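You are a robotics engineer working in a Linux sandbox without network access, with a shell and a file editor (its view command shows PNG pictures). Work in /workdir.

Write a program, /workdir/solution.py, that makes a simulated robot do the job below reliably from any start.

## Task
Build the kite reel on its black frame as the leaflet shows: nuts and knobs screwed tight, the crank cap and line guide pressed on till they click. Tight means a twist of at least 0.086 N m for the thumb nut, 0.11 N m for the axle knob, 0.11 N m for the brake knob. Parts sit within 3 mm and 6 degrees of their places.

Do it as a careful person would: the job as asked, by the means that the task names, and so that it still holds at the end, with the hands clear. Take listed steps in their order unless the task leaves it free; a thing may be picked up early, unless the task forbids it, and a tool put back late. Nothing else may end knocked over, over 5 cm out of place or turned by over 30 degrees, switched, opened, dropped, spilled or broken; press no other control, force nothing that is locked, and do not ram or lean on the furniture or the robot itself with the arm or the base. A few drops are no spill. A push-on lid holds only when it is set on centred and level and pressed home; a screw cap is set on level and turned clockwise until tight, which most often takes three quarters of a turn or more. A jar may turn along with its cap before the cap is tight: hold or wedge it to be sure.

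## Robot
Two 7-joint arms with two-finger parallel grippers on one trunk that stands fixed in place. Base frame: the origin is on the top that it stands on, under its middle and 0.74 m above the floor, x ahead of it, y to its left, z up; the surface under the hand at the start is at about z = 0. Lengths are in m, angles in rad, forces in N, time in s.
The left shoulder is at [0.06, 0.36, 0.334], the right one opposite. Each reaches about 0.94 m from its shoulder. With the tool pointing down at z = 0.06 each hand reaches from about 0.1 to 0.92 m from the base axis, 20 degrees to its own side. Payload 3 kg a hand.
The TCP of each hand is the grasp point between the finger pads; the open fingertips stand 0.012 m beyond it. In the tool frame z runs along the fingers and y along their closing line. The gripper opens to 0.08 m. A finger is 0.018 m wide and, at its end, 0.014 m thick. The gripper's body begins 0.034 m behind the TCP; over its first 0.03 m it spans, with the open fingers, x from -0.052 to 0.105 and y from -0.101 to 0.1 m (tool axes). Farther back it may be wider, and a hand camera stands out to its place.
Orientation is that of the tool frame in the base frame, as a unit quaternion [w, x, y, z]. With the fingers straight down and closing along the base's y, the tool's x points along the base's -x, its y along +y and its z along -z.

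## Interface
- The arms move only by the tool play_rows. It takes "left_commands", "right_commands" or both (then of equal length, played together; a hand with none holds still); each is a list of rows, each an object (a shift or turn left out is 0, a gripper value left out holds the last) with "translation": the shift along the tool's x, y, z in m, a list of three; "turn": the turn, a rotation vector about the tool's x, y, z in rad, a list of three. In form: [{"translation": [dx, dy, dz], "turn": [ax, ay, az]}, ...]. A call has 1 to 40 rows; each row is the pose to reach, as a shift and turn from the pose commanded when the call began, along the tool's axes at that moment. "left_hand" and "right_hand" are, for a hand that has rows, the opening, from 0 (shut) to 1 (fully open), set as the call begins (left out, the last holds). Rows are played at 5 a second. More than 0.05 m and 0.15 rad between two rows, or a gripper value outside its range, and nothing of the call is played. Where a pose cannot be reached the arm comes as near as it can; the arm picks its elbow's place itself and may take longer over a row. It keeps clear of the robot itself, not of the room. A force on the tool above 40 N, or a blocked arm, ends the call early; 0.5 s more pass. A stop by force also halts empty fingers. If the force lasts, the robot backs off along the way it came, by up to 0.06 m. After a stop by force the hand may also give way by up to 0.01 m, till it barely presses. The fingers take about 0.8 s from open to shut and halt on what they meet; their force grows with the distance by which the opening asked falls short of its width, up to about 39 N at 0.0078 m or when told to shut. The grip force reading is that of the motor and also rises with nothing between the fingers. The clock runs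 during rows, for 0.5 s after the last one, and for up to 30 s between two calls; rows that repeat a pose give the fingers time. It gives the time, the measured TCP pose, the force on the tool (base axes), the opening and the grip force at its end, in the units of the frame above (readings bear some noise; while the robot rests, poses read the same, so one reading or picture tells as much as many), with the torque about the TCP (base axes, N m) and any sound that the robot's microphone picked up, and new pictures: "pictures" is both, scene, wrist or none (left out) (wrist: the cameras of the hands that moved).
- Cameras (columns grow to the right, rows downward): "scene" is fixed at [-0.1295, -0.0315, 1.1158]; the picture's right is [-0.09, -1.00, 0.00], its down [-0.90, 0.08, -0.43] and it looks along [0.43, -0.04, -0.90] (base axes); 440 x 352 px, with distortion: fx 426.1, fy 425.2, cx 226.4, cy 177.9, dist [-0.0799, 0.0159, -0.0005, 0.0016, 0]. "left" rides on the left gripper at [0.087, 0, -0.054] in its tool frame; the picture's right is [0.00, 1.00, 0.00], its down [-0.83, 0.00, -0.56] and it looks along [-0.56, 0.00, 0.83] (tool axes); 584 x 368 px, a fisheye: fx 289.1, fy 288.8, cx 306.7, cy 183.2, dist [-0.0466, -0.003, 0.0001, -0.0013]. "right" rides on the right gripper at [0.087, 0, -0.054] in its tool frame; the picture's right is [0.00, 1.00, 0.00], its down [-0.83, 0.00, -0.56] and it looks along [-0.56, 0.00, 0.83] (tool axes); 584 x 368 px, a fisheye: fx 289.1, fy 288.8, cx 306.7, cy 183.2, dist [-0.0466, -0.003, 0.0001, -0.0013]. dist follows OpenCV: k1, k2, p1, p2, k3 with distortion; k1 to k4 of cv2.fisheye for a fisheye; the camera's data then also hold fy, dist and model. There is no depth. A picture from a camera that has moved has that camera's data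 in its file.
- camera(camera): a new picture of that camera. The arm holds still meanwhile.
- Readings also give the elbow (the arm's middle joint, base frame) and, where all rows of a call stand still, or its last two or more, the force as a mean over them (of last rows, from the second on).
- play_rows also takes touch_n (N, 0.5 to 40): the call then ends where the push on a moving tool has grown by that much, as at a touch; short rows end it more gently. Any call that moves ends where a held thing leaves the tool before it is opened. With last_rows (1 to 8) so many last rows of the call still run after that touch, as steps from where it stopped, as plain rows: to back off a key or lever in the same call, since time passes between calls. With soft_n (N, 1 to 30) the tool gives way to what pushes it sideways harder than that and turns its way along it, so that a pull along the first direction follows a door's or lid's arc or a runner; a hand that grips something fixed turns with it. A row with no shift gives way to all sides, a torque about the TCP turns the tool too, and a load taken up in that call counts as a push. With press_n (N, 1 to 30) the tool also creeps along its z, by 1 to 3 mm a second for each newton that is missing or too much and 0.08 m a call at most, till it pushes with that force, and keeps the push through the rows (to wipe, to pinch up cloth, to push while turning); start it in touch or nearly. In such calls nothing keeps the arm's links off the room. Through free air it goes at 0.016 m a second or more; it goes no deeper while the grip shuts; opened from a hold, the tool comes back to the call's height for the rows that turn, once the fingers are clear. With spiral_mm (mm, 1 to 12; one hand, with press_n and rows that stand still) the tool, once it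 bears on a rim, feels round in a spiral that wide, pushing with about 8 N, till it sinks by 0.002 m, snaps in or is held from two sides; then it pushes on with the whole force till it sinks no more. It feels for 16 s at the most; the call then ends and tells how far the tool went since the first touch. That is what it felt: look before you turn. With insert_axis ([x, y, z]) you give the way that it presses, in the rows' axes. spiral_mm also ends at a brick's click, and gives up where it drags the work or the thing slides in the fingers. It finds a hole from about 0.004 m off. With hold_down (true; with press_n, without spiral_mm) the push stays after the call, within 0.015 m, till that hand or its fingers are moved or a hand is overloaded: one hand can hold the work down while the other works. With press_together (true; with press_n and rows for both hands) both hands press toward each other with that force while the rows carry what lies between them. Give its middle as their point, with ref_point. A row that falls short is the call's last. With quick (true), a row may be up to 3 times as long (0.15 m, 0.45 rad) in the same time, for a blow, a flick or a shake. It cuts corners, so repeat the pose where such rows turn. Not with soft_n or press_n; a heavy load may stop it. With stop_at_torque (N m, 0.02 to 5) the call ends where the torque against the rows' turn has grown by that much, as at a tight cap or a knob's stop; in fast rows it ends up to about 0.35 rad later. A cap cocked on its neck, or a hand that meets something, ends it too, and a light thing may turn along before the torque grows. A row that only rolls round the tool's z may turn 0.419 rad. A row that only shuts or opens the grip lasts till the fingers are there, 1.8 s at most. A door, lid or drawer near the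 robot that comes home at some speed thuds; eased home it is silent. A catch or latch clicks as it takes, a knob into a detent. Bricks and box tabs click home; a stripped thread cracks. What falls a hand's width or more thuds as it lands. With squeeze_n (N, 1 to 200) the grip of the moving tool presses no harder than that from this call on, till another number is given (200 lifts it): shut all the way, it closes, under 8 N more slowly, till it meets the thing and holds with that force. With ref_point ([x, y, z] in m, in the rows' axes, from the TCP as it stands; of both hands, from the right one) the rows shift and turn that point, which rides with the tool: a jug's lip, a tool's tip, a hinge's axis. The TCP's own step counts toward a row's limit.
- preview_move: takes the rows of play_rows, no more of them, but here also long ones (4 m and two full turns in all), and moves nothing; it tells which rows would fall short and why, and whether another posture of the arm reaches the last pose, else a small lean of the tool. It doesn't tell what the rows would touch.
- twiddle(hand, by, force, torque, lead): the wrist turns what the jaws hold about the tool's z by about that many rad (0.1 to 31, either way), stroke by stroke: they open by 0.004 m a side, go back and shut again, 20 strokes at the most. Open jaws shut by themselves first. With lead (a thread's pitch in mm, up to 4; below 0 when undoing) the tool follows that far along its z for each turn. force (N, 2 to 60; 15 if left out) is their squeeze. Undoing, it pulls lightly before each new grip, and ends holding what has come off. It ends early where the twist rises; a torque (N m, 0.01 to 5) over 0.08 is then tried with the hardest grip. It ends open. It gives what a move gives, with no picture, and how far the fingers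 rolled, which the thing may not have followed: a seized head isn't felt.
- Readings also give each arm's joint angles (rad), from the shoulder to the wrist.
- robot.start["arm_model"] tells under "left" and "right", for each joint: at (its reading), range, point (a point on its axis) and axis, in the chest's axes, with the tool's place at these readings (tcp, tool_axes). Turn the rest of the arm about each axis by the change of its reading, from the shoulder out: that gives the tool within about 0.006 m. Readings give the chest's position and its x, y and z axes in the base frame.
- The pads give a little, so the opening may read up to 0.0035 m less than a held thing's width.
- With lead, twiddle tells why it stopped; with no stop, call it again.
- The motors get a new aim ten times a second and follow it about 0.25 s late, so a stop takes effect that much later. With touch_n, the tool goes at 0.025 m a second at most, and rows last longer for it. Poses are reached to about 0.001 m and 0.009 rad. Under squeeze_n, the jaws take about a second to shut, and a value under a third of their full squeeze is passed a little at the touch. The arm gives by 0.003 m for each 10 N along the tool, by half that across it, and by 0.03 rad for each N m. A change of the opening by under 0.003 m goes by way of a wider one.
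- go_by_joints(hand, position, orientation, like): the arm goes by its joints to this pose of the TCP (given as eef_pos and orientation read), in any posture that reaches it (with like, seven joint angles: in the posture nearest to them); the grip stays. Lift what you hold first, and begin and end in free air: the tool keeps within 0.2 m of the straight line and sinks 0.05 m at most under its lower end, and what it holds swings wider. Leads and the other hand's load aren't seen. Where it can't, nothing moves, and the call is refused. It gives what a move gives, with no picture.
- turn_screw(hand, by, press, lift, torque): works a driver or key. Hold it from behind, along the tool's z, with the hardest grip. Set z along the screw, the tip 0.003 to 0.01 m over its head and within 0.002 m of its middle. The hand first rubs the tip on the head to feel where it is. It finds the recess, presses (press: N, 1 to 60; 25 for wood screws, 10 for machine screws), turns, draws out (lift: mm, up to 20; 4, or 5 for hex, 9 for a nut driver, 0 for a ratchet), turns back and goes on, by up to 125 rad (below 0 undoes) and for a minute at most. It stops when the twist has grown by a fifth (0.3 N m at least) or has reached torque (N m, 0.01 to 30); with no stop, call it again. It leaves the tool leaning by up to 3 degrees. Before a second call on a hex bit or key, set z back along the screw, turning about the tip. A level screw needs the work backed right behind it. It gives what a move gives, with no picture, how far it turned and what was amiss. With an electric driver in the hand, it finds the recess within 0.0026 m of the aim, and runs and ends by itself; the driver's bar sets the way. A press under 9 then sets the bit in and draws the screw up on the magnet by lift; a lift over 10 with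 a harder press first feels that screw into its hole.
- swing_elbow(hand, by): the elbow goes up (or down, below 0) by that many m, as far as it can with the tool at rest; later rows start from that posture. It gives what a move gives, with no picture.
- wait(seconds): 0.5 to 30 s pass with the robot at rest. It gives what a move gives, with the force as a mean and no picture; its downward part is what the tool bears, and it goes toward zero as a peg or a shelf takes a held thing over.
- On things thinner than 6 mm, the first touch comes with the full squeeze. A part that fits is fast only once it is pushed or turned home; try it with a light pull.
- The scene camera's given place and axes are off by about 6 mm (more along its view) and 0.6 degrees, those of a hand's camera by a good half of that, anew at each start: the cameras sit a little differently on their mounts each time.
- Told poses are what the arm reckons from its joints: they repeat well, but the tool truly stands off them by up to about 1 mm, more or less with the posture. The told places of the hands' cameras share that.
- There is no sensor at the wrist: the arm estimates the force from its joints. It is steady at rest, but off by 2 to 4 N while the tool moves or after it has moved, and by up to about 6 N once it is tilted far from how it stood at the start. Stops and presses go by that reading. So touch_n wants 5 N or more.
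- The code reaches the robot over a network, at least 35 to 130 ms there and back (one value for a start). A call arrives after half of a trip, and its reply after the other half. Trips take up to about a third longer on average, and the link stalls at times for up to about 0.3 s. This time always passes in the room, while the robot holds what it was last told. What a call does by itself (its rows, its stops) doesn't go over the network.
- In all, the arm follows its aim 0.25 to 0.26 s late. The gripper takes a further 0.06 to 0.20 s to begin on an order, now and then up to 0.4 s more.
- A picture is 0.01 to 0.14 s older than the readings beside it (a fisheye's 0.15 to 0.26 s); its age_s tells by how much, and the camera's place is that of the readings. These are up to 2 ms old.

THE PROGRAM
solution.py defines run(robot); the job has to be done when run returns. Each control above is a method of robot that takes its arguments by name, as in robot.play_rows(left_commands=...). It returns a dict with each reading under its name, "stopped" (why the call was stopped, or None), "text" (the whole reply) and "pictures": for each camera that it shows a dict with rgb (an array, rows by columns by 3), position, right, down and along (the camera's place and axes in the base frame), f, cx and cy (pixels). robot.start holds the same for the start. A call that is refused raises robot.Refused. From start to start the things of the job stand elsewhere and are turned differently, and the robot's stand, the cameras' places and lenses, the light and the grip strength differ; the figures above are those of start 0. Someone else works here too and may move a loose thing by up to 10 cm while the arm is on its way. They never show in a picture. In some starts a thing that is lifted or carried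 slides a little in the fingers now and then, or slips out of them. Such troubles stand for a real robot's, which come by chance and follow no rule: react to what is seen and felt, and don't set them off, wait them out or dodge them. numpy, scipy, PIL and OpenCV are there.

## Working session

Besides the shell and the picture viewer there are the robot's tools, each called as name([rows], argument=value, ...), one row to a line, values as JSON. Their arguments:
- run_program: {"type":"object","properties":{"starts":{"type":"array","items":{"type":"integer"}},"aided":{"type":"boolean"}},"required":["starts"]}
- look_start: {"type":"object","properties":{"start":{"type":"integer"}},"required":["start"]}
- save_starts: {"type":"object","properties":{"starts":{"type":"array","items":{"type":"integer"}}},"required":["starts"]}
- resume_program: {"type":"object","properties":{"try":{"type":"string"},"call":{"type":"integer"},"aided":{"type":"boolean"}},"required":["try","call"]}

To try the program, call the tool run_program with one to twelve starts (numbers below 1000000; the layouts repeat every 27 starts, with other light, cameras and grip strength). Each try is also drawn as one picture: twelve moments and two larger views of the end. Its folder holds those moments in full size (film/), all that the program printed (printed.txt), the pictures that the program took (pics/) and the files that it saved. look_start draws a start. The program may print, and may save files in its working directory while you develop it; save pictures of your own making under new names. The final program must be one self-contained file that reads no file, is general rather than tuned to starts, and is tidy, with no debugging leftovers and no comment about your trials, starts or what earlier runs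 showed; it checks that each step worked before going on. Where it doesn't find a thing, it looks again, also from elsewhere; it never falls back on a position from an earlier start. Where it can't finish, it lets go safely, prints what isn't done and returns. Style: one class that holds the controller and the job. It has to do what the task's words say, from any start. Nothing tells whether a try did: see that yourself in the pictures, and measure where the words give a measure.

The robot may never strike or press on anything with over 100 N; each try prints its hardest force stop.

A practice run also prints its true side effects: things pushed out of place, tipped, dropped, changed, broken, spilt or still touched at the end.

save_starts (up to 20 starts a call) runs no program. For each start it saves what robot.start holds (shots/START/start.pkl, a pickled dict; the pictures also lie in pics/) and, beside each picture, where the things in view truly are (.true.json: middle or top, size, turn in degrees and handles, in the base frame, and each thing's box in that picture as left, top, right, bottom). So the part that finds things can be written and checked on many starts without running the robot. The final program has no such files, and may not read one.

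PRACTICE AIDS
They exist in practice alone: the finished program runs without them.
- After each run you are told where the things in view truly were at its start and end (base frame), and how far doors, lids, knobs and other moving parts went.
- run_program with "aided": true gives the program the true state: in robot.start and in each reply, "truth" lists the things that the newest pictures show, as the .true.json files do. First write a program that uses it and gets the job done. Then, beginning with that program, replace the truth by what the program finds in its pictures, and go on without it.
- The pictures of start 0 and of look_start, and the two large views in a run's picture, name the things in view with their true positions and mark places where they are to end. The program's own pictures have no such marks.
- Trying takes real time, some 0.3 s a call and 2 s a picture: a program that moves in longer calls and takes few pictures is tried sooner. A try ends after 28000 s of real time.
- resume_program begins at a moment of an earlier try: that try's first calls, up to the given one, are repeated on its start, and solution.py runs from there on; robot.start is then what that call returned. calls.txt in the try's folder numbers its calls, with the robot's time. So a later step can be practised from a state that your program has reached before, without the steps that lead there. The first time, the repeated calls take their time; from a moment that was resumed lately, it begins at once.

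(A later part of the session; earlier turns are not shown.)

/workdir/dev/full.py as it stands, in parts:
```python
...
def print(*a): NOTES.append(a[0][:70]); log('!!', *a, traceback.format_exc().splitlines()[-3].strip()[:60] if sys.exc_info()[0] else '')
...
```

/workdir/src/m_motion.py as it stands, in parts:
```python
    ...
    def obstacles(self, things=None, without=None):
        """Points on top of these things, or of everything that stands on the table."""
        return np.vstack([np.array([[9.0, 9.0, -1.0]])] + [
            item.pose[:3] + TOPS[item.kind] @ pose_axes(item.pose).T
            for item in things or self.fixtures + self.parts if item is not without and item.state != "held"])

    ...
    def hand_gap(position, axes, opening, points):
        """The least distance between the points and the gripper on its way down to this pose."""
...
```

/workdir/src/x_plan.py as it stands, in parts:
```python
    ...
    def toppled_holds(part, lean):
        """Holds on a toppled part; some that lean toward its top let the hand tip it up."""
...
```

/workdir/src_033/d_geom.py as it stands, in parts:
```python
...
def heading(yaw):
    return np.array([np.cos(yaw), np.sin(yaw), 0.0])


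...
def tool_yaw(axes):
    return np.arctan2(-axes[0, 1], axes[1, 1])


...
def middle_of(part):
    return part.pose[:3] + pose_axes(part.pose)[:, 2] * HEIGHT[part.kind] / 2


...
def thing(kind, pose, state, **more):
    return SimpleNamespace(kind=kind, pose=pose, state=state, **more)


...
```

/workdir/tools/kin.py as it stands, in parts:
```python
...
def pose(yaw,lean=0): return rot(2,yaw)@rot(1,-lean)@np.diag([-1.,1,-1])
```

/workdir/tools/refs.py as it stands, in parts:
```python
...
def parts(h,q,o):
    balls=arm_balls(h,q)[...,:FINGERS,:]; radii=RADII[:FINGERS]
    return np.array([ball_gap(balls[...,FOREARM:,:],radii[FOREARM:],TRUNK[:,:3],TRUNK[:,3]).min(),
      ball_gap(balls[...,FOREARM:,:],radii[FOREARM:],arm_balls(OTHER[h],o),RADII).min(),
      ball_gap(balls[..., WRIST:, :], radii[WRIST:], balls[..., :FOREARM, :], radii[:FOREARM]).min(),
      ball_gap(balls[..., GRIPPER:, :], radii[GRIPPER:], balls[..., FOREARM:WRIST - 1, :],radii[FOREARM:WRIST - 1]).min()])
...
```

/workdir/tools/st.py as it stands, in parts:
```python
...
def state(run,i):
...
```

```bash
cd /workdir; cat src/x_skills.py
```

```text
    # ---------------------------------------------------------------- measuring from close by

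    def two_views(self, hand, position, axes, opening, without=None):
        """From above this pose, looks steeply down at what lies under it, and then from the pose."""
        points = self.obstacles(without=without)
        room, forward = cKDTree(points), heading(tool_yaw(axes))
        for ahead, up in ((0.05, 0.025), (0.05, 0.06), (0.03, 0.08), (0.0, 0.08)):
            outlook = position + ahead * forward + up * UP
            if (self.hand_gap(outlook - 0.02 * UP, axes, opening, points) > 0.006
                    and self.posture(hand, outlook, axes, room)):
                break
        self.reach(hand, position + up * UP, axes)
        self.move(hand, outlook, axes)
        views = [self.look(hand)]
        self.reach(hand, position + up * UP, axes)
        self.reach(hand, position, axes)
        return views + [self.look(hand)]

    def reach(self, hand, position, axes=None, **options):
        if not self.move(hand, position, axes, **options):
            raise RuntimeError(f"the {hand} hand was stopped on its way")

    def approach(self, hand, position, axes, above, roll_room=0.15):
        self.goal = hand, position, axes
        if not self.travel(hand, position, axes, above, roll_room):
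            raise RuntimeError(f"the {hand} arm finds no way to its goal")

    def cover(self, pose, without=None):
        """The solids of the parts that are on the reel, in the frame of this pose."""
        solids = [np.zeros((0, 6))]
        for part in self.parts:
            if part.state == "fitted" and part is not without and part.step.post not in ("socket", "brake post"):
                own = SHAPES[part.kind]
                places = part.pose[:3] + own[:, :3] * [1, 1, 0] @ rot(2, part.pose[3]).T
                places = (places - pose[:3]) @ rot(2, pose[3])
                solids.append(np.c_[places[:, :2], own[:, 2:4], own[:, 4:] + places[:, 2:]])
        return np.vstack(solids)

    def measure_post(self, views, step):
        """The pose of the step's post in these views; its height is the arm's error there."""
        solids = POSTS[step.post][2].copy()
        solids[:, 4] = np.maximum(solids[:, 4], step.seat * (step.post != "socket"))
        if step.kind == "crank cap":
            solids[:, 4] = 0.098
        solids = solids[solids[:, 5] >= solids[:, 4]]
        pose = self.seat(step) * [1, 1, 0, 1, 0, 0]
        turn, cover = 0.1 * (step.post == "studs"), [self.cover(pose)]
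        poses = pose_grid(pose, 0.004 if turn else 0.006, 0.001, turn, 0.02)
        pose = self.best_pose(views[0], np.vstack([solids, *cover]), poses)[0]
        starts = [pose] + [self.best_pose(view, solids, pose_grid(pose, 0.002, 0.0005), cover)[0] for view in views]
        pose, worth = max((self.fit(views, solids, start, [0.003, 0.003, 0.001, turn, 0, 0], cover)
                           for start in starts), key=lambda found: found[1])
        if worth < 0.3:
            raise RuntimeError(f"the {step.post} is not where it should be")
        if turn:
            self.turned_reel(pose[3])
        return pose

    def turned_reel(self, yaw):
        """Notes the reel's heading, and with it where the parts on it stand."""
        self.reel_yaw = yaw
        for part in self.parts:
            if part.state == "fitted":
                part.pose[[0, 1, 3]] = self.seat(part.step)[[0, 1, 3]]

    def measure_reel(self):
        """Finds the axle and the reel's heading from above; gives the view."""
        position, axes = self.frame[:3] + [0.03, 0, 0.16], tool_axes(0.0)
        hand = self.handiest(position, axes)
        self.approach(hand, position, axes, 0.0)
        view, pose = self.look(hand), make_pose(self.frame[:3] * [1, 1, 0], self.reel_yaw)
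        solids = np.vstack([SHAPES["axle"], self.cover(pose)])
        radii = np.hypot(solids[:, 0], solids[:, 1])
        half = np.pi if radii.max() > STUD_RADIUS + 0.01 else np.pi / 3
        pose = max((self.best_pose(view, solids[radii > 0.01],
                                   pose_grid(pose + [0, 0, 0, turn, 0, 0], 0.002, 0.001, 0.03, 0.015),
                                   [solids[radii < 0.01]])
                    for turn in np.arange(-half, half, 0.075)), key=lambda found: found[1])[0]
        pose, worth = self.fit([view], solids, pose, [0.002, 0.002, 0.0005, 0.05, 0, 0])
        if worth < 0.3:
            raise RuntimeError("the reel does not look as it should")
        self.frame[:2] = pose[:2]
        self.turned_reel(pose[3])
        return view

    def seen_in_hand(self, view):
        """Where this view shows the held part, in the tool's frame."""
        held = view.held
        pose = np.r_[view.tcp + view.tool @ held.offset,
                     Rotation.from_matrix(view.tool @ held.axes).as_euler("ZXY")]
        solids = SHAPES[held.part.kind]
        poses = pose_grid(pose, 0.004, 0.001)
        pose = self.best_pose(view, solids, poses, past_load=False)[0]
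        pose = self.fit([view], solids, pose, [0.003, 0.003, 0, 0, 0, 0], past_load=False)[0]
        return (pose[:3] - view.tcp) @ view.tool

    def check_grip(self, hand):
        """Looks whether the held part still sits in the fingers as it was gripped."""
        held = self.held[hand]
        slide = np.linalg.norm(self.seen_in_hand(self.look(hand)) - held.seen)
        if slide > (0.0022 if held.part.kind in LARGE else 0.0032):
            raise RuntimeError(f"the {held.part.kind} slid in the fingers")

    # ---------------------------------------------------------------- picking up and setting down

    def outlooks(self, spot):
        """Views of this spot from close by, each from another side."""
        for hand in sorted(SIDE, key=lambda hand: -SIDE[hand] * spot[1]):
            for yaw in np.array([0, 2, -2, 1, -1, 3]) * np.pi / 3:
                axes, points = tool_axes(yaw), self.obstacles()
                places = (spot + height * UP - back * heading(yaw) for back, height in OUTLOOKS)
                if any(self.hand_gap(place, axes, FULL_OPENING, points) > 0.015
                       and self.travel(hand, place, axes) for place in places):
                    self.set_opening(hand, FULL_OPENING)
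                    view = self.look(hand)
                    self.update_parts(view)
                    yield view

    def examine(self, part):
        """Looks at a part that may have fallen from three sides, to tell what it is and how it rests."""
        alike = next((kinds for kinds in (BLACK_KINDS, RINGS) if part.kind in kinds), [part.kind])
        kinds, middle, floor = self.at_large(alike), middle_of(part), floor_of(part)
        self.dropped.update(kinds)
        views = (view for view in self.outlooks(np.r_[middle[:2], floor]) if not any(
            self.covers(view, middle[None], item)[0] for item in self.fixtures + self.fitted()))
        views = list(islice(views, 3))
        for found in self.loose():
            if distance(middle_of(found), middle) < 0.02 and found.trust < np.inf and found.kind in alike:
                worth = 0.0
                if views and kinds:
                    spot = np.r_[middle_of(found)[:2], floor]
                    found.kind, found.pose, worth = self.resting_in(views, kinds, spot)
                    found.trust, found.view = np.inf, views[0]
                    if found.kind in LARGE:
                        self.find_yaw(views[0], found)
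                if worth < 0.25:
                    self.forget(found)

    def find_again(self, part, plan, above):
        """Looks at a loose part from above its grip; gives it and its pose as this arm measures it."""
        kind, position = part.kind, part.pose[:3] + plan.reach
        self.set_opening(plan.hand, plan.opening)
        self.approach(plan.hand, position, plan.axes, above + 0.06)
        views = self.two_views(plan.hand, position + above * UP, plan.axes, plan.opening)
        for view in views:
            self.update_parts(view)
        found = next((other for other in self.loose(kind) if distance(other.pose, part.pose) < 0.012), None)
        if not found or toppled(found.pose) != toppled(part.pose):
            if kind in TALL:
                self.dropped.add(kind)
            raise RuntimeError(f"the {kind} is no longer where it was")
        pose = np.r_[found.pose[:3], part.pose[3:]]
        if kind in SYMMETRY:
            pose[3] += wrap(found.pose[3] - pose[3], SYMMETRY[kind])
        turn = 0.1 * (kind in SYMMETRY or abs(pose_axes(pose)[2, 2]) < 0.7)
        pose = self.best_pose(views[0], SHAPES[kind], pose_grid(pose, 0.004, 0.001, 2 * turn, 0.04))[0]
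        pose, worth = self.fit(views, SHAPES[kind], pose, [0.003, 0.003, 0.001, turn, 0, 0])
        if worth < (0.45 if found.trust < np.inf else 0.2):
            found.trust = 0.0
            self.dropped.add(kind)
            raise RuntimeError(f"the {kind} does not look as it should")
        found.pose[[0, 1, 3]] = pose[[0, 1, 3]]
        return found, pose

    def pick(self, part, plan):
        """Finds the part again from close by, grips it as planned and lifts it."""
        hand, kind, planned = plan.hand, part.kind, part.pose[3]
        top = (TOPS[kind] @ pose_axes(part.pose).T)[:, 2].max()
        above = max(top + 0.03 - plan.reach[2], 0.025)
        part, pose = self.find_again(part, plan, above)
        turn = rot(2, pose[3] - planned)
        axes, position = turn @ plan.axes, pose[:3] + turn @ plan.reach
        if (abs(pose[3] - planned) > 0.3
                or self.hand_gap(position, axes, plan.opening, self.obstacles(without=part)) < 0.0012):
            raise RuntimeError(f"the {kind} needs another grip")
        self.reach(hand, position + above * UP, axes)
        self.settle(hand, position + above * UP, axes)
        self.shift(hand, -above * UP, step=0.02, touch_n=10)
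        part.trust = min(part.trust, 1.0)
        if np.linalg.norm(self.tcp(hand) - position) > 0.003:
            raise RuntimeError(f"the fingers did not get down round the {kind}")
        self.shut(hand, 25 if kind == "line guide" else 200)
        misfit = self.width(hand) - plan.width
        if self.width(hand) < 0.004 or not (fallen(part) or -0.005 < misfit < 0.002):
            raise RuntimeError(f"the fingers did not close on the {kind}")
        offset = (pose[:3] - self.tcp(hand)) @ self.tool(hand)
        offset[1], part.state = plan.offset[1], "held"
        held = self.held[hand] = SimpleNamespace(
            part=part, offset=offset, axes=self.tool(hand).T @ pose_axes(pose), width=self.width(hand),
            yaw=tool_yaw(axes), lean=plan.lean, tipping=plan.tipping)
        if plan.placing is not None:
            held.seen = self.seen_in_hand(self.look(hand))
        self.shift(hand, 0.02 * UP, step=0.005)
        self.shift(hand, (TRAVEL_HEIGHT - self.aim[hand][0][2]) * UP, step=0.02)

    def foot(self, hand):
        return (self.tcp(hand) + self.tool(hand) @ self.held[hand].offset)[2]

    def lower(self, hand, height, force=6):
        """Lowers the held part to that height or until it touches."""
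        self.shift(hand, (height - self.foot(hand)) * UP, step=0.003, rest=2, touch_n=force)

    def let_go(self, hand, pose, state):
        held = self.held[hand]
        self.set_opening(hand, held.width + 0.01)
        held.part.pose, held.part.state, self.held[hand] = pose, state, None

    @staticmethod
    def setting(held):
        """The tool's lean and height for setting the held part down, and how far it may then sink.

        A toppled part is tipped up by a quarter turn, or by as much of it as the table allows.
        """
        wanted = held.lean + held.tipping
        for lean in np.linspace(wanted, held.lean, 40):
            axes = tool_axes(0.0, lean)
            height = part_depth(held.part.kind, axes @ held.axes) - (axes @ held.offset)[2]
            if hand_depth(axes) < height + 0.0025:
                break
        return lean, max(height, hand_depth(axes) + 0.001), 0.004 * (lean == wanted)

    def set_down_ways(self, hand, lean, height):
        """The tool's poses for setting the held part down where it is easy to take, with the part's own."""
        held, easy = self.held[hand], {}
        kind, tilts = held.part.kind, held.part.pose[4:] * (lean == held.lean)
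        step = [step for step in STEPS if step.kind == kind][len(self.fitted(kind)) % COUNT[kind]]
        spots = self.free_spots(kind, hand, self.seat(step))
        yaws = sorted(YAWS[::2], key=lambda yaw: abs(wrap(yaw - tool_yaw(self.tool(hand)))))
        for step, spot, yaw in product((step, None), spots, yaws):
            axes = tool_axes(yaw, lean)
            position = np.r_[(spot - axes @ held.offset)[:2], height]
            pose = resting_pose(kind, spot, np.r_[held.part.pose[3] + yaw - held.yaw, tilts])
            key = bool(step), *spot, yaw * (kind in SYMMETRY or toppled(pose))
            if (easy.get(key, True) and self.has_room(held, position, axes, pose)
                    and self.posture(hand, position, axes, cKDTree(self.obstacles()))):
                easy[key] = key in easy or self.easy_to_grip(kind, pose, step)
                if easy[key]:
                    yield position, axes, pose

    def has_room(self, held, position, axes, pose):
        points = self.obstacles()
        return (np.linalg.norm(points[:, :2] - pose[:2], axis=1).min() > RADIUS[held.part.kind] + 0.025
                and self.hand_gap(position, axes, held.width + 0.02, points) > 0.01)

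    def put_aside(self, hand):
        """Sets the held part down on a free spot of the table."""
        held = self.held[hand]
        part, (lean, height, sink) = held.part, self.setting(held)
        self.rise(hand, TRAVEL_HEIGHT)
        for position, axes, pose in self.set_down_ways(hand, lean, height):
            if not self.travel(hand, position, axes, 0.07):
                continue
            self.update_parts(self.look(hand))
            if self.has_room(held, position, axes, pose) and self.move(hand, position + 0.015 * UP):
                self.move(hand, position - sink * UP, step=0.003, rest=2, touch_n=6)
                if toppled(part.pose):
                    self.dropped.add(part.kind)
                part.trust = 0.0
                self.let_go(hand, pose, "loose")
                self.shift(hand, 0.05 * UP, step=0.01)
                self.update_parts(self.look(hand))
                return
        raise RuntimeError(f"there is no room to set the {part.kind} down")

    # ---------------------------------------------------------------- fitting a part

    def find_post(self, hand, step, axes, offset):
        """Measures the step's post with the empty hand, held as it will be with the part in it."""
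        position = np.r_[self.seat(step)[:2], step.let_go] - axes @ offset
        above = POSTS[step.post][2][:, 5].max() + 0.014 - step.let_go
        self.set_opening(hand, 0.04)
        self.approach(hand, position, axes, above + 0.04, self.roll_room(step))
        return self.measure_post(self.two_views(hand, position + above * UP, axes, 0.04), step)

    def slide_on(self, hand, step, post, axes):
        """Carries the held part to the post and lowers it, feeling for the way in where it catches."""
        goal = post[2] + step.let_go
        position = np.r_[post[:2], goal] - axes @ self.held[hand].offset
        above = POSTS[step.post][2][:, 5].max() + 0.005 - step.let_go
        self.approach(hand, position, axes, above + 0.01, self.roll_room(step))
        self.check_grip(hand)
        self.reach(hand, position + above * UP, axes)
        self.settle(hand, position + above * UP, axes)
        for width in (2, 3, 4, 0):
            self.lower(hand, goal - 0.003)
            if self.foot(hand) < goal + 0.002:
                return
            if width:
                self.shift(hand, np.zeros(3), rest=1, press_n=10, spiral_mm=width)
                self.shift(hand, 0.001 * UP)
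        raise RuntimeError(f"the {step.kind} does not go on the {step.post}")

    def press_home(self, hand, step, post):
        """Presses the held part down, harder each time, until it clicks."""
        for force in (10, 14, 19, 25, 32):
            if not self.clicked:
                self.shift(hand, 0.001 * UP)
                self.lower(hand, post[2] + step.seat - 0.006, force)
        if not self.clicked:
            raise RuntimeError(f"the {step.kind} does not click")

    def roll(self, hand, by, sink=0.0, wait=0, **options):
        """Turns the tool about its own axis, after sinking a little and waiting for some rows."""
        count = 1 + int(abs(by) / 0.4)
        rows = [{"translation": [0.0, 0.0, sink], "turn": [0.0, 0.0, by * share]}
                for share in np.r_[np.zeros(wait), np.arange(1, count + 1) / count]]
        stopped = self.call("play_rows", **{hand + "_commands": rows}, **options)["stopped"]
        position, axes = self.aim[hand]
        self.after_move(hand, None if stopped else position + sink * axes[:, 2], axes @ rot(2, by))
        if stopped:
            raise RuntimeError(f"the {hand} hand was stopped while turning")

    def go_round(self, hand, place, opening):
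        """Lowers the open fingers until their tips are at this place, on either side of what is there."""
        position, axes = place + FINGERTIP * UP, self.aim[hand][1]
        self.set_opening(hand, opening)
        self.reach(hand, np.r_[place[:2], self.aim[hand][0][2]])
        self.reach(hand, position + 0.02 * UP)
        self.settle(hand, position + 0.02 * UP, axes)
        self.shift(hand, -0.02 * UP, step=0.01, touch_n=10)
        if self.tcp(hand)[2] > position[2] + 0.003:
            raise RuntimeError("the fingers met something on their way down")

    def screw_tight(self, part, pose):
        """Turns the part at this pose stroke by stroke, down its thread and until the fingers slip on it.

        The squeeze limits the twist, which is read as the torque that goes when the fingers open.
        """
        hand, (pitch, wanted, squeeze, stroke) = part.hand, SCREWS[part.kind]
        (width, tips), depth = GRIPS[part.kind], max(0.0, pose[2] - part.step.seat)
        left_to_turn = 2 * np.pi * (depth - 0.0015) / pitch
        part.turned = float(np.clip(THREAD_TURN - left_to_turn, 0.0, part.turned))
        self.go_round(hand, pose[:3] + tips * UP, width + 0.008)
        ahead, twists = 0.0, []
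        while len(twists) < 30:
            seated = part.turned > THREAD_TURN + 1
            by = 0.7 if seated else min(stroke, THREAD_TURN + 1.7 - part.turned)
            self.roll(hand, -by / 2 - ahead)
            sink = min(depth, pitch * by / 2 / np.pi)
            self.roll(hand, by, sink, 5, squeeze_n=squeeze, **{hand + "_hand": 0.0})
            gripped, loaded = self.width(hand), self.reading[hand + "_ft_torque"][2]
            self.set_opening(hand, width + 0.008)
            if gripped < width - 0.005:
                break
            part.turned, ahead, depth = part.turned + by, by / 2, depth - sink
            part.fast = part.turned > 2 * np.pi
            if seated:
                twists.append(loaded - self.reading[hand + "_ft_torque"][2])
                if len(twists) >= 5 and np.mean(twists[-6:]) > wanted + 0.01:
                    self.roll(hand, -ahead)
                    return
                squeeze += 1.0 * (4 < len(twists) < 11)
        raise RuntimeError(f"the {part.kind} does not get tight")

    def seat_bearing(self, hand, step, pose):
        """Feels whether the bearing is down in its hub, and rocks the hub sideways until it is."""
        top = step.seat + HEIGHT["bearing"]
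        for sway in (0.001, 0.0015, 0.002, 0.0025, 0.0):
            self.go_round(hand, np.r_[pose[:2], top + 0.012], 0.012)
            self.shift(hand, -0.016 * UP, step=0.003, rest=2, touch_n=8)
            seated = self.tcp(hand)[2] - FINGERTIP < top + 0.0012
            self.shift(hand, 0.015 * UP)
            if seated:
                return
            if sway:
                self.go_round(hand, np.r_[pose[:2], top - 0.0075], 0.042)
                self.shut(hand, 15)
                rows = [{"translation": (sway * heading(angle)).tolist()} for angle in np.arange(24) * np.pi / 4]
                self.call("play_rows", **{hand + "_commands": rows + [{"translation": [0.0, 0.0, 0.0]}]})
                self.set_opening(hand, 0.042)
                self.shift(hand, 0.025 * UP)
        raise RuntimeError("the bearing does not sink into its hub")

    def colour_share(self, view, kind, pose):
        """How much of the top of a part at this pose has that part's colour."""
        pixels = self.project(view, pose[:3] + top_points(SHAPES[kind][:1]) @ pose_axes(pose).T)
        columns, rows = np.clip(pixels.round().astype(int), 0, np.array(view.colours.shape[::-1]) - 1).T
        return np.mean(view.colours[rows, columns] == COLOURS[kind])

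    def inspect(self, part):
        """Looks at a part on its post from above; gives its pose there, and forgets it if it is gone."""
        hand, step = part.hand, part.step
        axes = tool_axes(part.tool_yaw + self.seat(step)[3])
        position = np.r_[part.pose[:2], step.let_go + GRIPS[part.kind][1] + FINGERTIP]
        self.rise(hand, INSPECTION_HEIGHT)
        self.set_opening(hand, 0.06)
        if distance(self.tcp(hand), position) > 0.06 or abs(wrap(tool_yaw(self.tool(hand)) - tool_yaw(axes))) > 0.3:
            self.approach(hand, position, axes, INSPECTION_HEIGHT - position[2], self.roll_room(step))
        views = self.two_views(hand, np.r_[position[:2], INSPECTION_HEIGHT], axes, 0.06)
        solids, cover = SHAPES[part.kind], [self.cover(part.pose, part)]
        pose = self.best_pose(views[0], solids, pose_grid(part.pose, 0.003, 0.001), cover)[0]
        pose, worth = self.fit(views, solids, pose, [0.003, 0.003, 0.003, 0, 0, 0], cover)
        coloured = part.kind in LARGE or self.colour_share(views[0], part.kind, pose) > 0.5
        if not (part.fast or worth > 0.42 and coloured):
            self.forget(part)
            self.dropped.add(part.kind)
            raise RuntimeError(f"the {part.kind} is not on its {step.post}")
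        return pose

    def turn_reel_home(self):
        """Turns the reel by its crank until the crank points at the robot, as in the leaflet."""
        for _ in range(4):
            self.measure_reel()
            turn = wrap(self.frame[3] + FINAL_YAW - self.reel_yaw)
            if abs(turn) < 0.035:
                return
            grip = self.fitted("crank grip")[0]
            hand, pose = grip.hand, self.inspect(grip)
            self.go_round(hand, pose[:3] + 0.022 * UP, 0.03)
            self.shut(hand, 10)
            for yaw in self.reel_yaw + np.linspace(0, turn, 2 + int(abs(turn) / 0.15))[1:]:
                self.shift(hand, CRANK_RADIUS * (heading(yaw) - heading(self.reel_yaw)), step=0.003)
                self.turned_reel(yaw)
            self.set_opening(hand, 0.03)
            self.rise(hand, INSPECTION_HEIGHT)
        raise RuntimeError("the crank does not stay where it is turned")
```

```bash
cd /workdir; cat src/z_job.py; cat tools/st.py tools/ed.py
```

```text
    # ---------------------------------------------------------------- the job

    def survey(self):
        """Views of the whole table, taken by each hand on its own side, each time from new places."""
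        views, shift = [], (0.0, 0.06, -0.06, 0.03, -0.03)[self.surveys % 5]
        self.surveys += 1
        for hand, (x, y, yaw) in product(SIDE, SURVEY):
            position = np.array([x - shift, (y + shift) * SIDE[hand], SURVEY_HEIGHT])
            if self.travel(hand, position, tool_axes(yaw + 10 * shift)):
                views.append(self.look(hand))
        return views

    def frame_views(self, hand):
        """Views of the frame from several heights and from all sides."""
        views, side = [], SIDE[hand]
        for x, z, yaw, lean in ((0.0, 0.19, 0.0, 0.0), (0.02, 0.125, 0.0, 0.0), (0.01, 0.14, 0.0, -0.4),
                                (0.0, 0.125, -side, 0.0), (0.0, 0.125, side, 0.0), (0.0, 0.15, 2 * side, 0.0)):
            axes = tool_axes(yaw * np.pi / 2, lean)
            places = [self.frame[:3] + [x + aside, -side * aside, z] for aside in (0.0, 0.025, 0.05)]
            if any(self.travel(hand, place, axes, limit=limit) for limit in (2.0, np.inf) for place in places):
                views.append(self.look(hand))
        return views

    def frame_in(self, view):
        """The frame's pose as this one view shows it, and the worth of the fit."""
        solids = np.vstack([SHAPES[kind] for kind in FRAME_KINDS if kind != "bar"])
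        cover, fits = [SHAPES["bar"]], []
        for height in (-0.005, 0.0, 0.005):
            poses = pose_grid(self.frame + [0, 0, height, 0, 0, 0], 0.014, 0.001)
            pose = self.best_pose(view, solids, poses, cover)[0]
            for _ in range(2):
                pose, worth = self.fit([view], solids, pose, [0.01, 0.01, 0.004, 0.03, 0.01, 0.01], cover, 4.0)
            fits.append((pose, worth))
        return max(fits, key=lambda found: found[1])

    def calibrate(self, hand, views):
        """Finds the mount of the camera for which all its views show the frame at one and the same pose."""
        for _ in range(3):
            fits = [(view, *self.frame_in(view)) for view in views]
            least = max([0.35] + [0.75 * worth for _, _, worth in fits])
            slopes, values = [np.c_[np.zeros((6, 3)), np.diag(1 / MOUNT_SPREAD)]], [np.zeros(6)]
            for view, pose, _ in (found for found in fits if found[2] > least):
                swing = np.cross(view.axes.T, pose[:3] - view.place).T
                turn = (rot(2, -pose[3]) @ view.axes)[[2, 0, 1]]
                effect = np.block([[view.axes, swing], [np.zeros((3, 3)), turn]])
                slopes.append(np.c_[np.eye(6)[:, [0, 1, 3]], -effect] / ARM_SPREAD[:, None])
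                values.append((pose - effect @ self.mount[hand]) / ARM_SPREAD)
            if len(slopes) < 3:
                raise RuntimeError(f"the {hand} camera does not see enough of the frame")
            solution = np.linalg.lstsq(np.vstack(slopes), np.concatenate(values), rcond=None)[0]
            self.frame[[0, 1, 3]], self.mount[hand] = np.split(solution, [3])

    def get_ready(self):
        """Finds the frame and the parts, and calibrates both cameras."""
        for hand in SIDE:
            self.rise(hand, SURVEY_HEIGHT)
            self.shift(hand, min(0.0, LEAST_ROOM_AHEAD - 0.14 - self.tcp(hand)[0]) * heading(0.0))
        for hand in sorted(SIDE, key=lambda hand: -SIDE[hand] * self.tcp(hand)[1]):
            self.park(hand)
        views = self.survey()
        self.map_table(views)
        self.frame = self.fixtures[0].pose
        for hand in reversed(SIDE):
            self.calibrate(hand, self.frame_views(hand))
        self.reel_yaw = self.frame[3] + BUILDING_YAW
        for view in views:
            self.update_parts(view)

    def perched(self, view, kind, support, floor):
        """The parts of this kind that the view may show at this height over a flange or the jig."""
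        x, y, a, b = SHAPES[support.kind][0, :4]
        ground, clear = self.open_floor(view, floor + 0.003)
        spots = np.abs(((ground - support.pose[:3]) @ pose_axes(support.pose))[..., :2] - [x, y])
        clear &= (spots < [a + 0.015, b]).all(-1) if b else np.linalg.norm(spots, axis=-1) < a - 0.002
        mask = np.isin(view.colours, (GREY, BROWN) if COLOURS[kind] == GREY else COLOURS[kind]) & clear
        if b and COLOURS[kind] == GREY:
            mask &= view.lightness > -0.4
        for box, blob in blobs_in(mask, 7):
            part = self.compare(view, kind, ground[box], blob, clear[box])
            part.pose[2], part.trust, part.view = part.pose[2] - 0.003, 1.0, view
            if part.worth > 0.4:
                yield part

    def search_reel(self, kind):
        """Looks for a dropped part on the reel's uppermost flange."""
        flange = [part for part in self.fitted() if "flange" in part.kind][-1]
        sides = islice(self.outlooks(flange.pose[:3] + 0.024 * UP), 1, 3)
        for view in chain([self.measure_reel()], sides):
            found = list(self.perched(view, kind, flange, flange.pose[2] + 0.004))
            if found and self.missing(kind):
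                self.parts.append(max(found, key=lambda part: part.worth))
            if not self.missing(kind):
                return

    def search_frame(self, kind, along):
        """Looks for a dropped part on one end of the frame, at the height on which two views agree."""
        spot = self.frame[:3] + along * heading(self.frame[3] + np.pi / 2) + 0.06 * UP
        views = list(islice(self.outlooks(spot), 3))
        pairs = [(distance(middle_of(part), middle_of(other)), part) for floor in FRAME_FLOORS
                 for part, other in combinations(
                     [part for view in views for part in self.perched(view, kind, self.fixtures[0], floor)], 2)
                 if part.worth + other.worth > 1.2]
        miss, part = min(pairs, key=lambda pair: pair[0], default=(np.inf, None))
        if miss < 0.005 and self.missing(kind):
            self.parts.append(part)

    def search(self, kind):
        """Looks for a missing part: on the reel, among those that resemble it, all over the table."""
        for attempt in range(4):
            if kind in self.dropped and kind not in LARGE and self.fitted("studded flange"):
                self.search_reel(kind)
            for along in (-0.12, 0.07):
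                if self.missing(kind) and kind in self.dropped and kind not in LARGE + BLACK_KINDS:
                    self.search_frame(kind, along)
            for part in self.loose():
                if (self.missing(kind) and COLOURS[part.kind] == COLOURS[kind] and part.kind != kind
                        and part.kind not in LARGE and (attempt or part.trust < 2)):
                    part.trust = 0.0
                    next(self.outlooks(np.r_[part.pose[:2], floor_of(part)]), None)
            if self.missing(kind) and self.surveys < 16:
                for view in self.survey():
                    self.update_parts(view)
            if not self.missing(kind):
                return
            self.dropped.add(kind)
        raise LookupError(f"a {kind} is nowhere to be found")

    def move_aside(self, part):
        """Moves a part to a free spot; tells whether any grip on it could be reached."""
        plan = self.plan_grip(part, leans=RIGHTING_LEANS * toppled(part.pose) + LEANS, shifts=SHIFTS)
        if plan:
            self.pick(part, plan)
            self.put_aside(plan.hand)
        return bool(plan)

    def bring_out(self, parts):
        """Moves one of these parts to a free spot, or else a neighbour that may be in the way."""
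        neighbours = [other for other in self.loose() if any(
            0 < distance(other.pose, part.pose) < RADIUS[other.kind] + 0.09 for part in parts)]
        if not any(self.move_aside(part) for part in parts + neighbours):
            raise RuntimeError(f"no hand can grip the {parts[0].kind}")

    def tidy_up(self):
        """Finds what was dropped, and stands it upright on the table again."""
        for _ in range(30):
            if not self.dropped:
                return
            kind = min(self.dropped)
            unseen = [part for part in self.loose(kind) if part.trust < np.inf]
            if self.missing(kind):
                self.search(kind)
            elif unseen:
                self.examine(unseen[0])
            elif down := [part for part in self.loose(kind) if fallen(part)]:
                self.bring_out(down)
            else:
                self.dropped.remove(kind)
        raise RuntimeError(f"the {kind} does not stay upright")

    def choose(self, step):
        """A part for the step and its grip; a part that cannot be gripped where it is gets moved."""
        for _ in range(4):
            if not self.loose(step.kind):
                self.search(step.kind)
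            self.tidy_up()
            parts = self.loose(step.kind)
            options = [(plan, part) for part in parts if (plan := self.plan_grip(part, step))]
            if options:
                return min(options, key=lambda option: option[0].cost)
            self.bring_out(parts)
        raise RuntimeError(f"the {step.kind} stays out of reach")

    def set_on(self, step):
        """Fetches the step's part and sets it on its post; the cap and the guide are pressed home."""
        plan, part = self.choose(step)
        hand, axes = plan.hand, plan.placing
        post = self.find_post(hand, step, axes, plan.offset)
        self.pick(part, plan)
        held, self.clicked = self.held[hand], False
        yaws = self.placing_yaws(step, held.offset, held.axes)
        axes = tool_axes(min(yaws, key=lambda yaw: abs(wrap(yaw - tool_yaw(axes)))))
        part, pose = held.part, self.seat(step)
        part.step, part.hand, part.tool_yaw, part.turned = step, hand, tool_yaw(axes) - pose[3], 0.0
        if step.kind in SCREWS:
            pose[2] = step.let_go
        try:
            self.slide_on(hand, step, post, axes)
            if step.kind in PRESSED:
                self.press_home(hand, step, post)
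            self.reach(hand, self.tcp(hand) + 0.0003 * UP, axes)
        except RuntimeError:
            away = distance(self.tcp(hand) + axes @ held.offset, post)
            if self.held[hand] or away > max(0.01, RADIUS[step.kind] / 2):
                raise
            part.pose, part.state = pose, "fitted"
            self.parts.append(part)
        else:
            self.let_go(hand, pose, "fitted")
        part.fast = step.kind in PRESSED and self.clicked
        self.shift(hand, 0.02 * UP, step=0.01)
        return part

    def fit_part(self, step):
        """One try at a step of the leaflet; a part that is on its post already is only made fast."""
        self.tidy_up()
        if POSTS[step.post][1]:
            self.measure_reel()
        part = next((part for part in self.fitted() if part.step is step), None) or self.set_on(step)
        pose = self.inspect(part)
        if step.kind == "bearing":
            self.seat_bearing(part.hand, step, pose)
        elif step.kind in SCREWS:
            part.pose[2] = (part.pose[2] + step.seat) / 2
            self.screw_tight(part, pose)
            part.pose[2] = step.seat
            if self.inspect(part)[2] > step.seat + 0.003:
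                raise RuntimeError(f"the {step.kind} is not screwed down")
        elif not part.fast and (step.kind in PRESSED or pose[2] > step.seat + 0.003):
            part.pose, part.state, part.trust = pose, "loose", np.inf
            self.dropped.add(step.kind)
            raise RuntimeError(f"the {step.kind} is not down on its seat")
        part.fast = True

    def recover(self):
        """After a setback: lifts the hands clear, sets down what they hold, and looks round."""
        for hand in SIDE:
            if self.held[hand]:
                self.dropped.add(self.held[hand].part.kind)
                self.shift(hand, 0.04 * UP, step=0.005)
                self.put_aside(hand)
            elif hand not in self.resting:
                if self.reading[hand + "_finger_force"] > 2:
                    self.set_opening(hand, self.width(hand) + 0.008)
                self.rise(hand, TRAVEL_HEIGHT)
                if self.dropped:
                    self.update_parts(self.look(hand))

    def persist(self, action, *arguments):
        """Tries an action again and again while it meets setbacks."""
        self.setbacks = []
        for attempt in range(15):
            self.goal = None
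            try:
                if attempt:
                    self.recover()
                return action(*arguments)
            except (RuntimeError, ValueError, self.robot.Refused) as setback:
                reason = str(setback)
                self.setbacks += [self.goal] if self.goal else []
                print(f"Trying again: {reason}.")
        raise LookupError(reason)

    def make_room(self):
        """Moves the parts away that the growing reel would put out of a hand's reach."""
        for _ in range(6):
            self.tidy_up()
            for part in self.loose():
                last = max(k for k, step in enumerate(STEPS) if step.kind == part.kind)
                points = self.obstacles(self.fixtures + self.whole_reel()[:last])
                if (distance(part.pose, self.frame) < RADIUS[part.kind] + 0.19 and last > 1
                        and not self.plan_grip(part, points=points) and self.move_aside(part)):
                    break
            else:
                return

    def clear_away(self):
        """Takes both hands, empty, to their rest."""
        self.recover()
        for hand in SIDE:
            self.park(hand)

    def build(self):
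        """Does the whole job, or as much of it as can be done."""
        to_do = list(STEPS)
        try:
            self.persist(self.get_ready)
            self.persist(self.make_room)
            for step in STEPS:
                self.persist(self.fit_part, step)
                to_do.pop(0)
                if step.kind in PRESSED:
                    self.persist(self.turn_reel_home)
            print("The reel is built.")
        except LookupError as reason:
            left = ", ".join(step.kind for step in to_do) or "turning the crank to its place"
            print(f"Giving up: {reason}. Not done: {left}.")
        try:
            self.persist(self.clear_away)
        except LookupError as reason:
            print(f"The hands are not at their rest: {reason}.")


def run(robot):
    ReelBuilder(robot).build()
from off import *
def state(run,i):
    first,n,d=pickle.load(open(f'/workdir/runs/{run}/state{i}.pkl','rb'))
    b=None
    for k,name,a,r in replies(run):
        if r=='refused': continue
        if name=='start':
            s=r if 'arm_model' in r else dict(r,arm_model=pickle.load(open('/workdir/shots/0/start.pkl','rb'))['arm_model'])
            b=ReelBuilder(SimpleNamespace(start=s))
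        if k>n: break
        if 'left_eef_pos' in r: b.reading=r
    b.__dict__.update(d); b.setbacks=[]
    for p in b.parts:
        if hasattr(p,'step'): p.step=STEPS[p.step]
    return b
import re
def sub(f,a,b):
    f='/workdir/'+(f if '/' in f else 'src/'+f)+'.py'; t=open(f).read(); assert t.count(a)==1,(f,a,t.count(a)); open(f,'w').write(t.replace(a,b))
def rdef(f,name,new):
    f='/workdir/'+(f if '/' in f else 'src/'+f)+'.py'; t=open(f).read()
    m=re.search(r'    (@staticmethod\n    )?def '+name+r'\(.*?(?=\n    def |\n    @static|\n    # ---|\Z)',t,re.S); assert m,name
    open(f,'w').write(t[:m.start()]+new.strip('\n')+'\n'+t[m.end():] if new.strip() else t[:m.start()]+t[m.end()+1:])
```

```bash
cd /workdir/tools; cat > t4.py <<'E'
from st import *
b=state('033_start73',0)
print([(f.kind,f.pose[:4].round(3)) for f in b.fixtures],b.wall)
b.parts=[p for p in b.parts if p.kind!='spacer']
print([(p.kind,(p.pose[:2]*1000).round()) for p in b.parts])
p=thing('spacer',np.array([.45867,-.03748,.0109,np.radians(116),np.pi/2,0]),'loose',trust=np.inf); b.parts.append(p)
print('middle',middle_of(p))
for lean in (0,0.2,0.35,0.42):
  for axes,reach,width,cost,tip in b.toppled_holds(p,lean):
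    y=tool_yaw(axes)
    if abs(y)<1.0:
      for back in (0,0.005):
        pos=p.pose[:3]+reach-back*heading(y)
        print(lean,round(np.degrees(y)),back,(pos*1000).round(),round(width*1000),[(f.kind,round(1000*b.hand_gap(pos,axes,width+0.007,b.obstacles([f])),1)) for f in b.fixtures+b.parts if f is not p and b.hand_gap(pos,axes,width+0.007,b.obstacles([f]))<0.02])
E
OMP_NUM_THREADS=1 python3 t4.py; grep -n "leaflet" -i ../src/w_find.py ../src/v_vision.py
```

```text
[('jig', array([ 0.34, -0.01,  0.  , -0.  ])), ('bar', array([ 0.34, -0.01,  0.  , -0.  ])), ('axle', array([ 0.34, -0.01,  0.  , -0.  ])), ('brake post', array([ 0.34, -0.01,  0.  , -0.  ])), ('socket', array([ 0.34, -0.01,  0.  , -0.  ])), ('stand', array([ 0.23,  0.1 ,  0.  , -0.13])), ('leaflet', array([ 0.48,  0.01,  0.  , -0.03]))] 0.7780000000000008
[('spool', array([381., 503.])), ('crank grip', array([362., 350.])), ('studded flange', array([348., 219.])), ('brake knob', array([ 504., -392.])), ('thumb nut', array([ 191., -521.])), ('axle knob', array([195., -78.])), ('thumb nut', array([200.,  -1.])), ('bearing', array([ 404., -187.])), ('crank cap', array([95., 27.])), ('crank flange', array([ 353., -316.])), ('thumb nut', array([ 240., -141.])), ('line guide', array([ 183., -167.])), ('bearing', array([221., 179.]))]
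middle [ 0.46 -0.04  0.01]
0 -49 0 [463. -35.  15.] 15 [('leaflet', np.float64(-31.6))]
0 -49 0.005 [460. -32.  15.] 15 [('leaflet', np.float64(-29.4))]
0 -34 0 [463. -35.  15.] 19 [('leaflet', np.float64(-23.3))]
0 -34 0.005 [459. -33.  15.] 19 [('leaflet', np.float64(-23.0))]
0 -19 0 [463. -35.  15.] 22 [('leaflet', np.float64(-13.1))]
0 -19 0.005 [458. -34.  15.] 22 [('axle', np.float64(16.1)), ('leaflet', np.float64(-12.3))]
0 -4 0 [463. -35.  15.] 24 [('leaflet', np.float64(-10.8))]
0 -4 0.005 [458. -35.  15.] 24 [('axle', np.float64(16.1)), ('leaflet', np.float64(-7.0))]
0 11 0 [463. -35.  15.] 24 [('leaflet', np.float64(-10.8))]
0 11 0.005 [458. -36.  15.] 24 [('leaflet', np.float64(-7.0))]
0 26 0 [463. -35.  15.] 22 [('leaflet', np.float64(-21.9))]
0 26 0.005 [459. -38.  15.] 22 [('leaflet', np.float64(-18.6))]
0 41 0 [463. -35.  15.] 24 [('leaflet', np.float64(-30.6))]
0 41 0.005 [459. -39.  15.] 24 [('leaflet', np.float64(-26.2))]
0 56 0 [463. -35.  15.] 24 [('leaflet', np.float64(-32.9))]
0 56 0.005 [460. -39.  15.] 24 [('axle', np.float64(17.7)), ('leaflet', np.float64(-32.0))]
0.2 -49 0 [463. -35.  17.] 15 [('leaflet', np.float64(-23.8))]
0.2 -49 0.005 [460. -32.  17.] 15 [('leaflet', np.float64(-23.6))]
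0.2 -34 0 [463. -35.  17.] 19 [('bar', np.float64(18.8)), ('leaflet', np.float64(-18.4))]
0.2 -34 0.005 [459. -33.  17.] 19 [('bar', np.float64(15.6)), ('leaflet', np.float64(-15.9))]
0.2 -19 0 [463. -35.  17.] 22 [('bar', np.float64(12.4)), ('axle', np.float64(5.7)), ('leaflet', np.float64(-7.6))]
0.2 -19 0.005 [458. -34.  17.] 22 [('bar', np.float64(11.1)), ('axle', np.float64(1.8)), ('leaflet', np.float64(-4.7))]
0.2 -4 0 [463. -35.  17.] 24 [('bar', np.float64(11.6)), ('axle', np.float64(5.4)), ('leaflet', np.float64(-1.9))]
0.2 -4 0.005 [458. -35.  17.] 24 [('bar', np.float64(11.0)), ('axle', np.float64(1.0)), ('leaflet', np.float64(2.7))]
0.2 11 0 [463. -35.  17.] 24 [('jig', np.float64(12.7)), ('bar', np.float64(11.7)), ('leaflet', np.float64(-4.1))]
0.2 11 0.005 [458. -36.  17.] 24 [('jig', np.float64(12.7)), ('bar', np.float64(11.0)), ('brake post', np.float64(18.0)), ('leaflet', np.float64(-1.0))]
0.2 26 0 [463. -35.  17.] 22 [('jig', np.float64(12.7)), ('bar', np.float64(14.5)), ('brake post', np.float64(16.6)), ('leaflet', np.float64(-15.9))]
0.2 26 0.005 [459. -38.  17.] 22 [('jig', np.float64(12.7)), ('bar', np.float64(12.0)), ('brake post', np.float64(11.7)), ('leaflet', np.float64(-11.0))]
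0.2 41 0 [463. -35.  17.] 24 [('jig', np.float64(17.2)), ('leaflet', np.float64(-22.2))]
0.2 41 0.005 [459. -39.  17.] 24 [('jig', np.float64(14.9)), ('leaflet', np.float64(-21.8))]
0.2 56 0 [463. -35.  17.] 24 [('axle', np.float64(14.3)), ('leaflet', np.float64(-32.5))]
0.2 56 0.005 [460. -39.  17.] 24 [('axle', np.float64(13.8)), ('leaflet', np.float64(-28.6))]
0.35 -49 0 [463. -35.  17.] 15 [('jig', np.float64(16.1)), ('leaflet', np.float64(-21.8))]
0.35 -49 0.005 [460. -32.  17.] 15 [('jig', np.float64(13.5)), ('leaflet', np.float64(-21.5))]
0.35 -34 0 [463. -35.  17.] 19 [('jig', np.float64(9.1)), ('bar', np.float64(12.5)), ('brake post', np.float64(19.0)), ('leaflet', np.float64(-13.7))]
0.35 -34 0.005 [459. -33.  17.] 19 [('jig', np.float64(9.1)), ('bar', np.float64(8.7)), ('brake post', np.float64(15.8)), ('leaflet', np.float64(-12.6))]
0.35 -19 0 [463. -35.  17.] 22 [('jig', np.float64(9.1)), ('bar', np.float64(3.5)), ('axle', np.float64(-0.4)), ('leaflet', np.float64(-2.5))]
0.35 -19 0.005 [458. -34.  17.] 22 [('jig', np.float64(9.1)), ('bar', np.float64(-1.1)), ('axle', np.float64(-0.4)), ('leaflet', np.float64(-0.9))]
0.35 -4 0 [463. -35.  17.] 24 [('jig', np.float64(9.1)), ('bar', np.float64(0.9)), ('axle', np.float64(-1.4)), ('leaflet', np.float64(-0.2))]
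0.35 -4 0.005 [458. -35.  17.] 24 [('jig', np.float64(9.1)), ('bar', np.float64(-3.5)), ('axle', np.float64(-1.4)), ('leaflet', np.float64(1.6))]
0.35 11 0 [463. -35.  17.] 24 [('jig', np.float64(-0.5)), ('bar', np.float64(1.3)), ('brake post', np.float64(14.5)), ('leaflet', np.float64(-1.5))]
0.35 11 0.005 [458. -36.  17.] 24 [('jig', np.float64(-1.4)), ('bar', np.float64(-2.7)), ('brake post', np.float64(13.1)), ('leaflet', np.float64(0.2))]
0.35 26 0 [463. -35.  17.] 22 [('jig', np.float64(-2.1)), ('bar', np.float64(6.6)), ('brake post', np.float64(4.4)), ('leaflet', np.float64(-9.4))]
0.35 26 0.005 [459. -38.  17.] 22 [('jig', np.float64(-2.4)), ('bar', np.float64(2.8)), ('brake post', np.float64(-0.3)), ('leaflet', np.float64(-7.3))]
0.35 41 0 [463. -35.  17.] 24 [('jig', np.float64(9.7)), ('bar', np.float64(18.7)), ('axle', np.float64(14.9)), ('brake post', np.float64(17.6)), ('leaflet', np.float64(-20.0))]
0.35 41 0.005 [459. -39.  17.] 24 [('jig', np.float64(6.5)), ('bar', np.float64(14.8)), ('axle', np.float64(10.2)), ('brake post', np.float64(16.7)), ('leaflet', np.float64(-19.6))]
0.35 56 0 [463. -35.  17.] 24 [('axle', np.float64(13.8)), ('leaflet', np.float64(-27.4))]
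0.35 56 0.005 [460. -39.  17.] 24 [('axle', np.float64(13.8)), ('leaflet', np.float64(-25.8))]
0.42 -49 0 [463. -35.  18.] 15 [('jig', np.float64(13.5)), ('leaflet', np.float64(-21.5))]
0.42 -49 0.005 [460. -32.  18.] 15 [('jig', np.float64(10.3)), ('leaflet', np.float64(-21.2))]
0.42 -34 0 [463. -35.  18.] 19 [('jig', np.float64(1.7)), ('bar', np.float64(9.7)), ('brake post', np.float64(15.7)), ('leaflet', np.float64(-13.7))]
0.42 -34 0.005 [459. -33.  18.] 19 [('jig', np.float64(1.6)), ('bar', np.float64(5.8)), ('brake post', np.float64(13.3)), ('leaflet', np.float64(-9.3))]
0.42 -19 0 [463. -35.  18.] 22 [('jig', np.float64(1.6)), ('bar', np.float64(0.4)), ('axle', np.float64(-0.4)), ('leaflet', np.float64(-2.0))]
0.42 -19 0.005 [458. -34.  18.] 22 [('jig', np.float64(1.6)), ('bar', np.float64(-3.0)), ('axle', np.float64(-0.4)), ('leaflet', np.float64(-0.4))]
0.42 -4 0 [463. -35.  18.] 24 [('jig', np.float64(1.7)), ('bar', np.float64(-1.9)), ('axle', np.float64(-1.4)), ('leaflet', np.float64(0.3))]
0.42 -4 0.005 [458. -35.  18.] 24 [('jig', np.float64(1.6)), ('bar', np.float64(-6.2)), ('axle', np.float64(-1.4)), ('leaflet', np.float64(2.4))]
0.42 11 0 [463. -35.  18.] 24 [('jig', np.float64(-0.9)), ('bar', np.float64(-1.6)), ('brake post', np.float64(13.0)), ('leaflet', np.float64(-1.2))]
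0.42 11 0.005 [458. -36.  18.] 24 [('jig', np.float64(-1.8)), ('bar', np.float64(-5.4)), ('brake post', np.float64(12.9)), ('leaflet', np.float64(0.8))]
0.42 26 0 [463. -35.  18.] 22 [('jig', np.float64(-3.6)), ('bar', np.float64(3.9)), ('brake post', np.float64(-2.1)), ('leaflet', np.float64(-8.7))]
0.42 26 0.005 [459. -38.  18.] 22 [('jig', np.float64(-6.8)), ('bar', np.float64(-0.3)), ('brake post', np.float64(-6.6)), ('leaflet', np.float64(-4.8))]
0.42 41 0 [463. -35.  18.] 24 [('jig', np.float64(4.5)), ('bar', np.float64(15.1)), ('axle', np.float64(8.3)), ('brake post', np.float64(16.6)), ('leaflet', np.float64(-19.6))]
0.42 41 0.005 [459. -39.  18.] 24 [('jig', np.float64(2.1)), ('bar', np.float64(11.5)), ('axle', np.float64(3.8)), ('brake post', np.float64(16.6)), ('leaflet', np.float64(-19.6))]
0.42 56 0 [463. -35.  18.] 24 [('axle', np.float64(13.8)), ('leaflet', np.float64(-27.5))]
0.42 56 0.005 [460. -39.  18.] 24 [('axle', np.float64(13.8)), ('leaflet', np.float64(-25.4))]
../src/w_find.py:40:            self.fixtures.append(thing("leaflet", foot, "fixed"))
```

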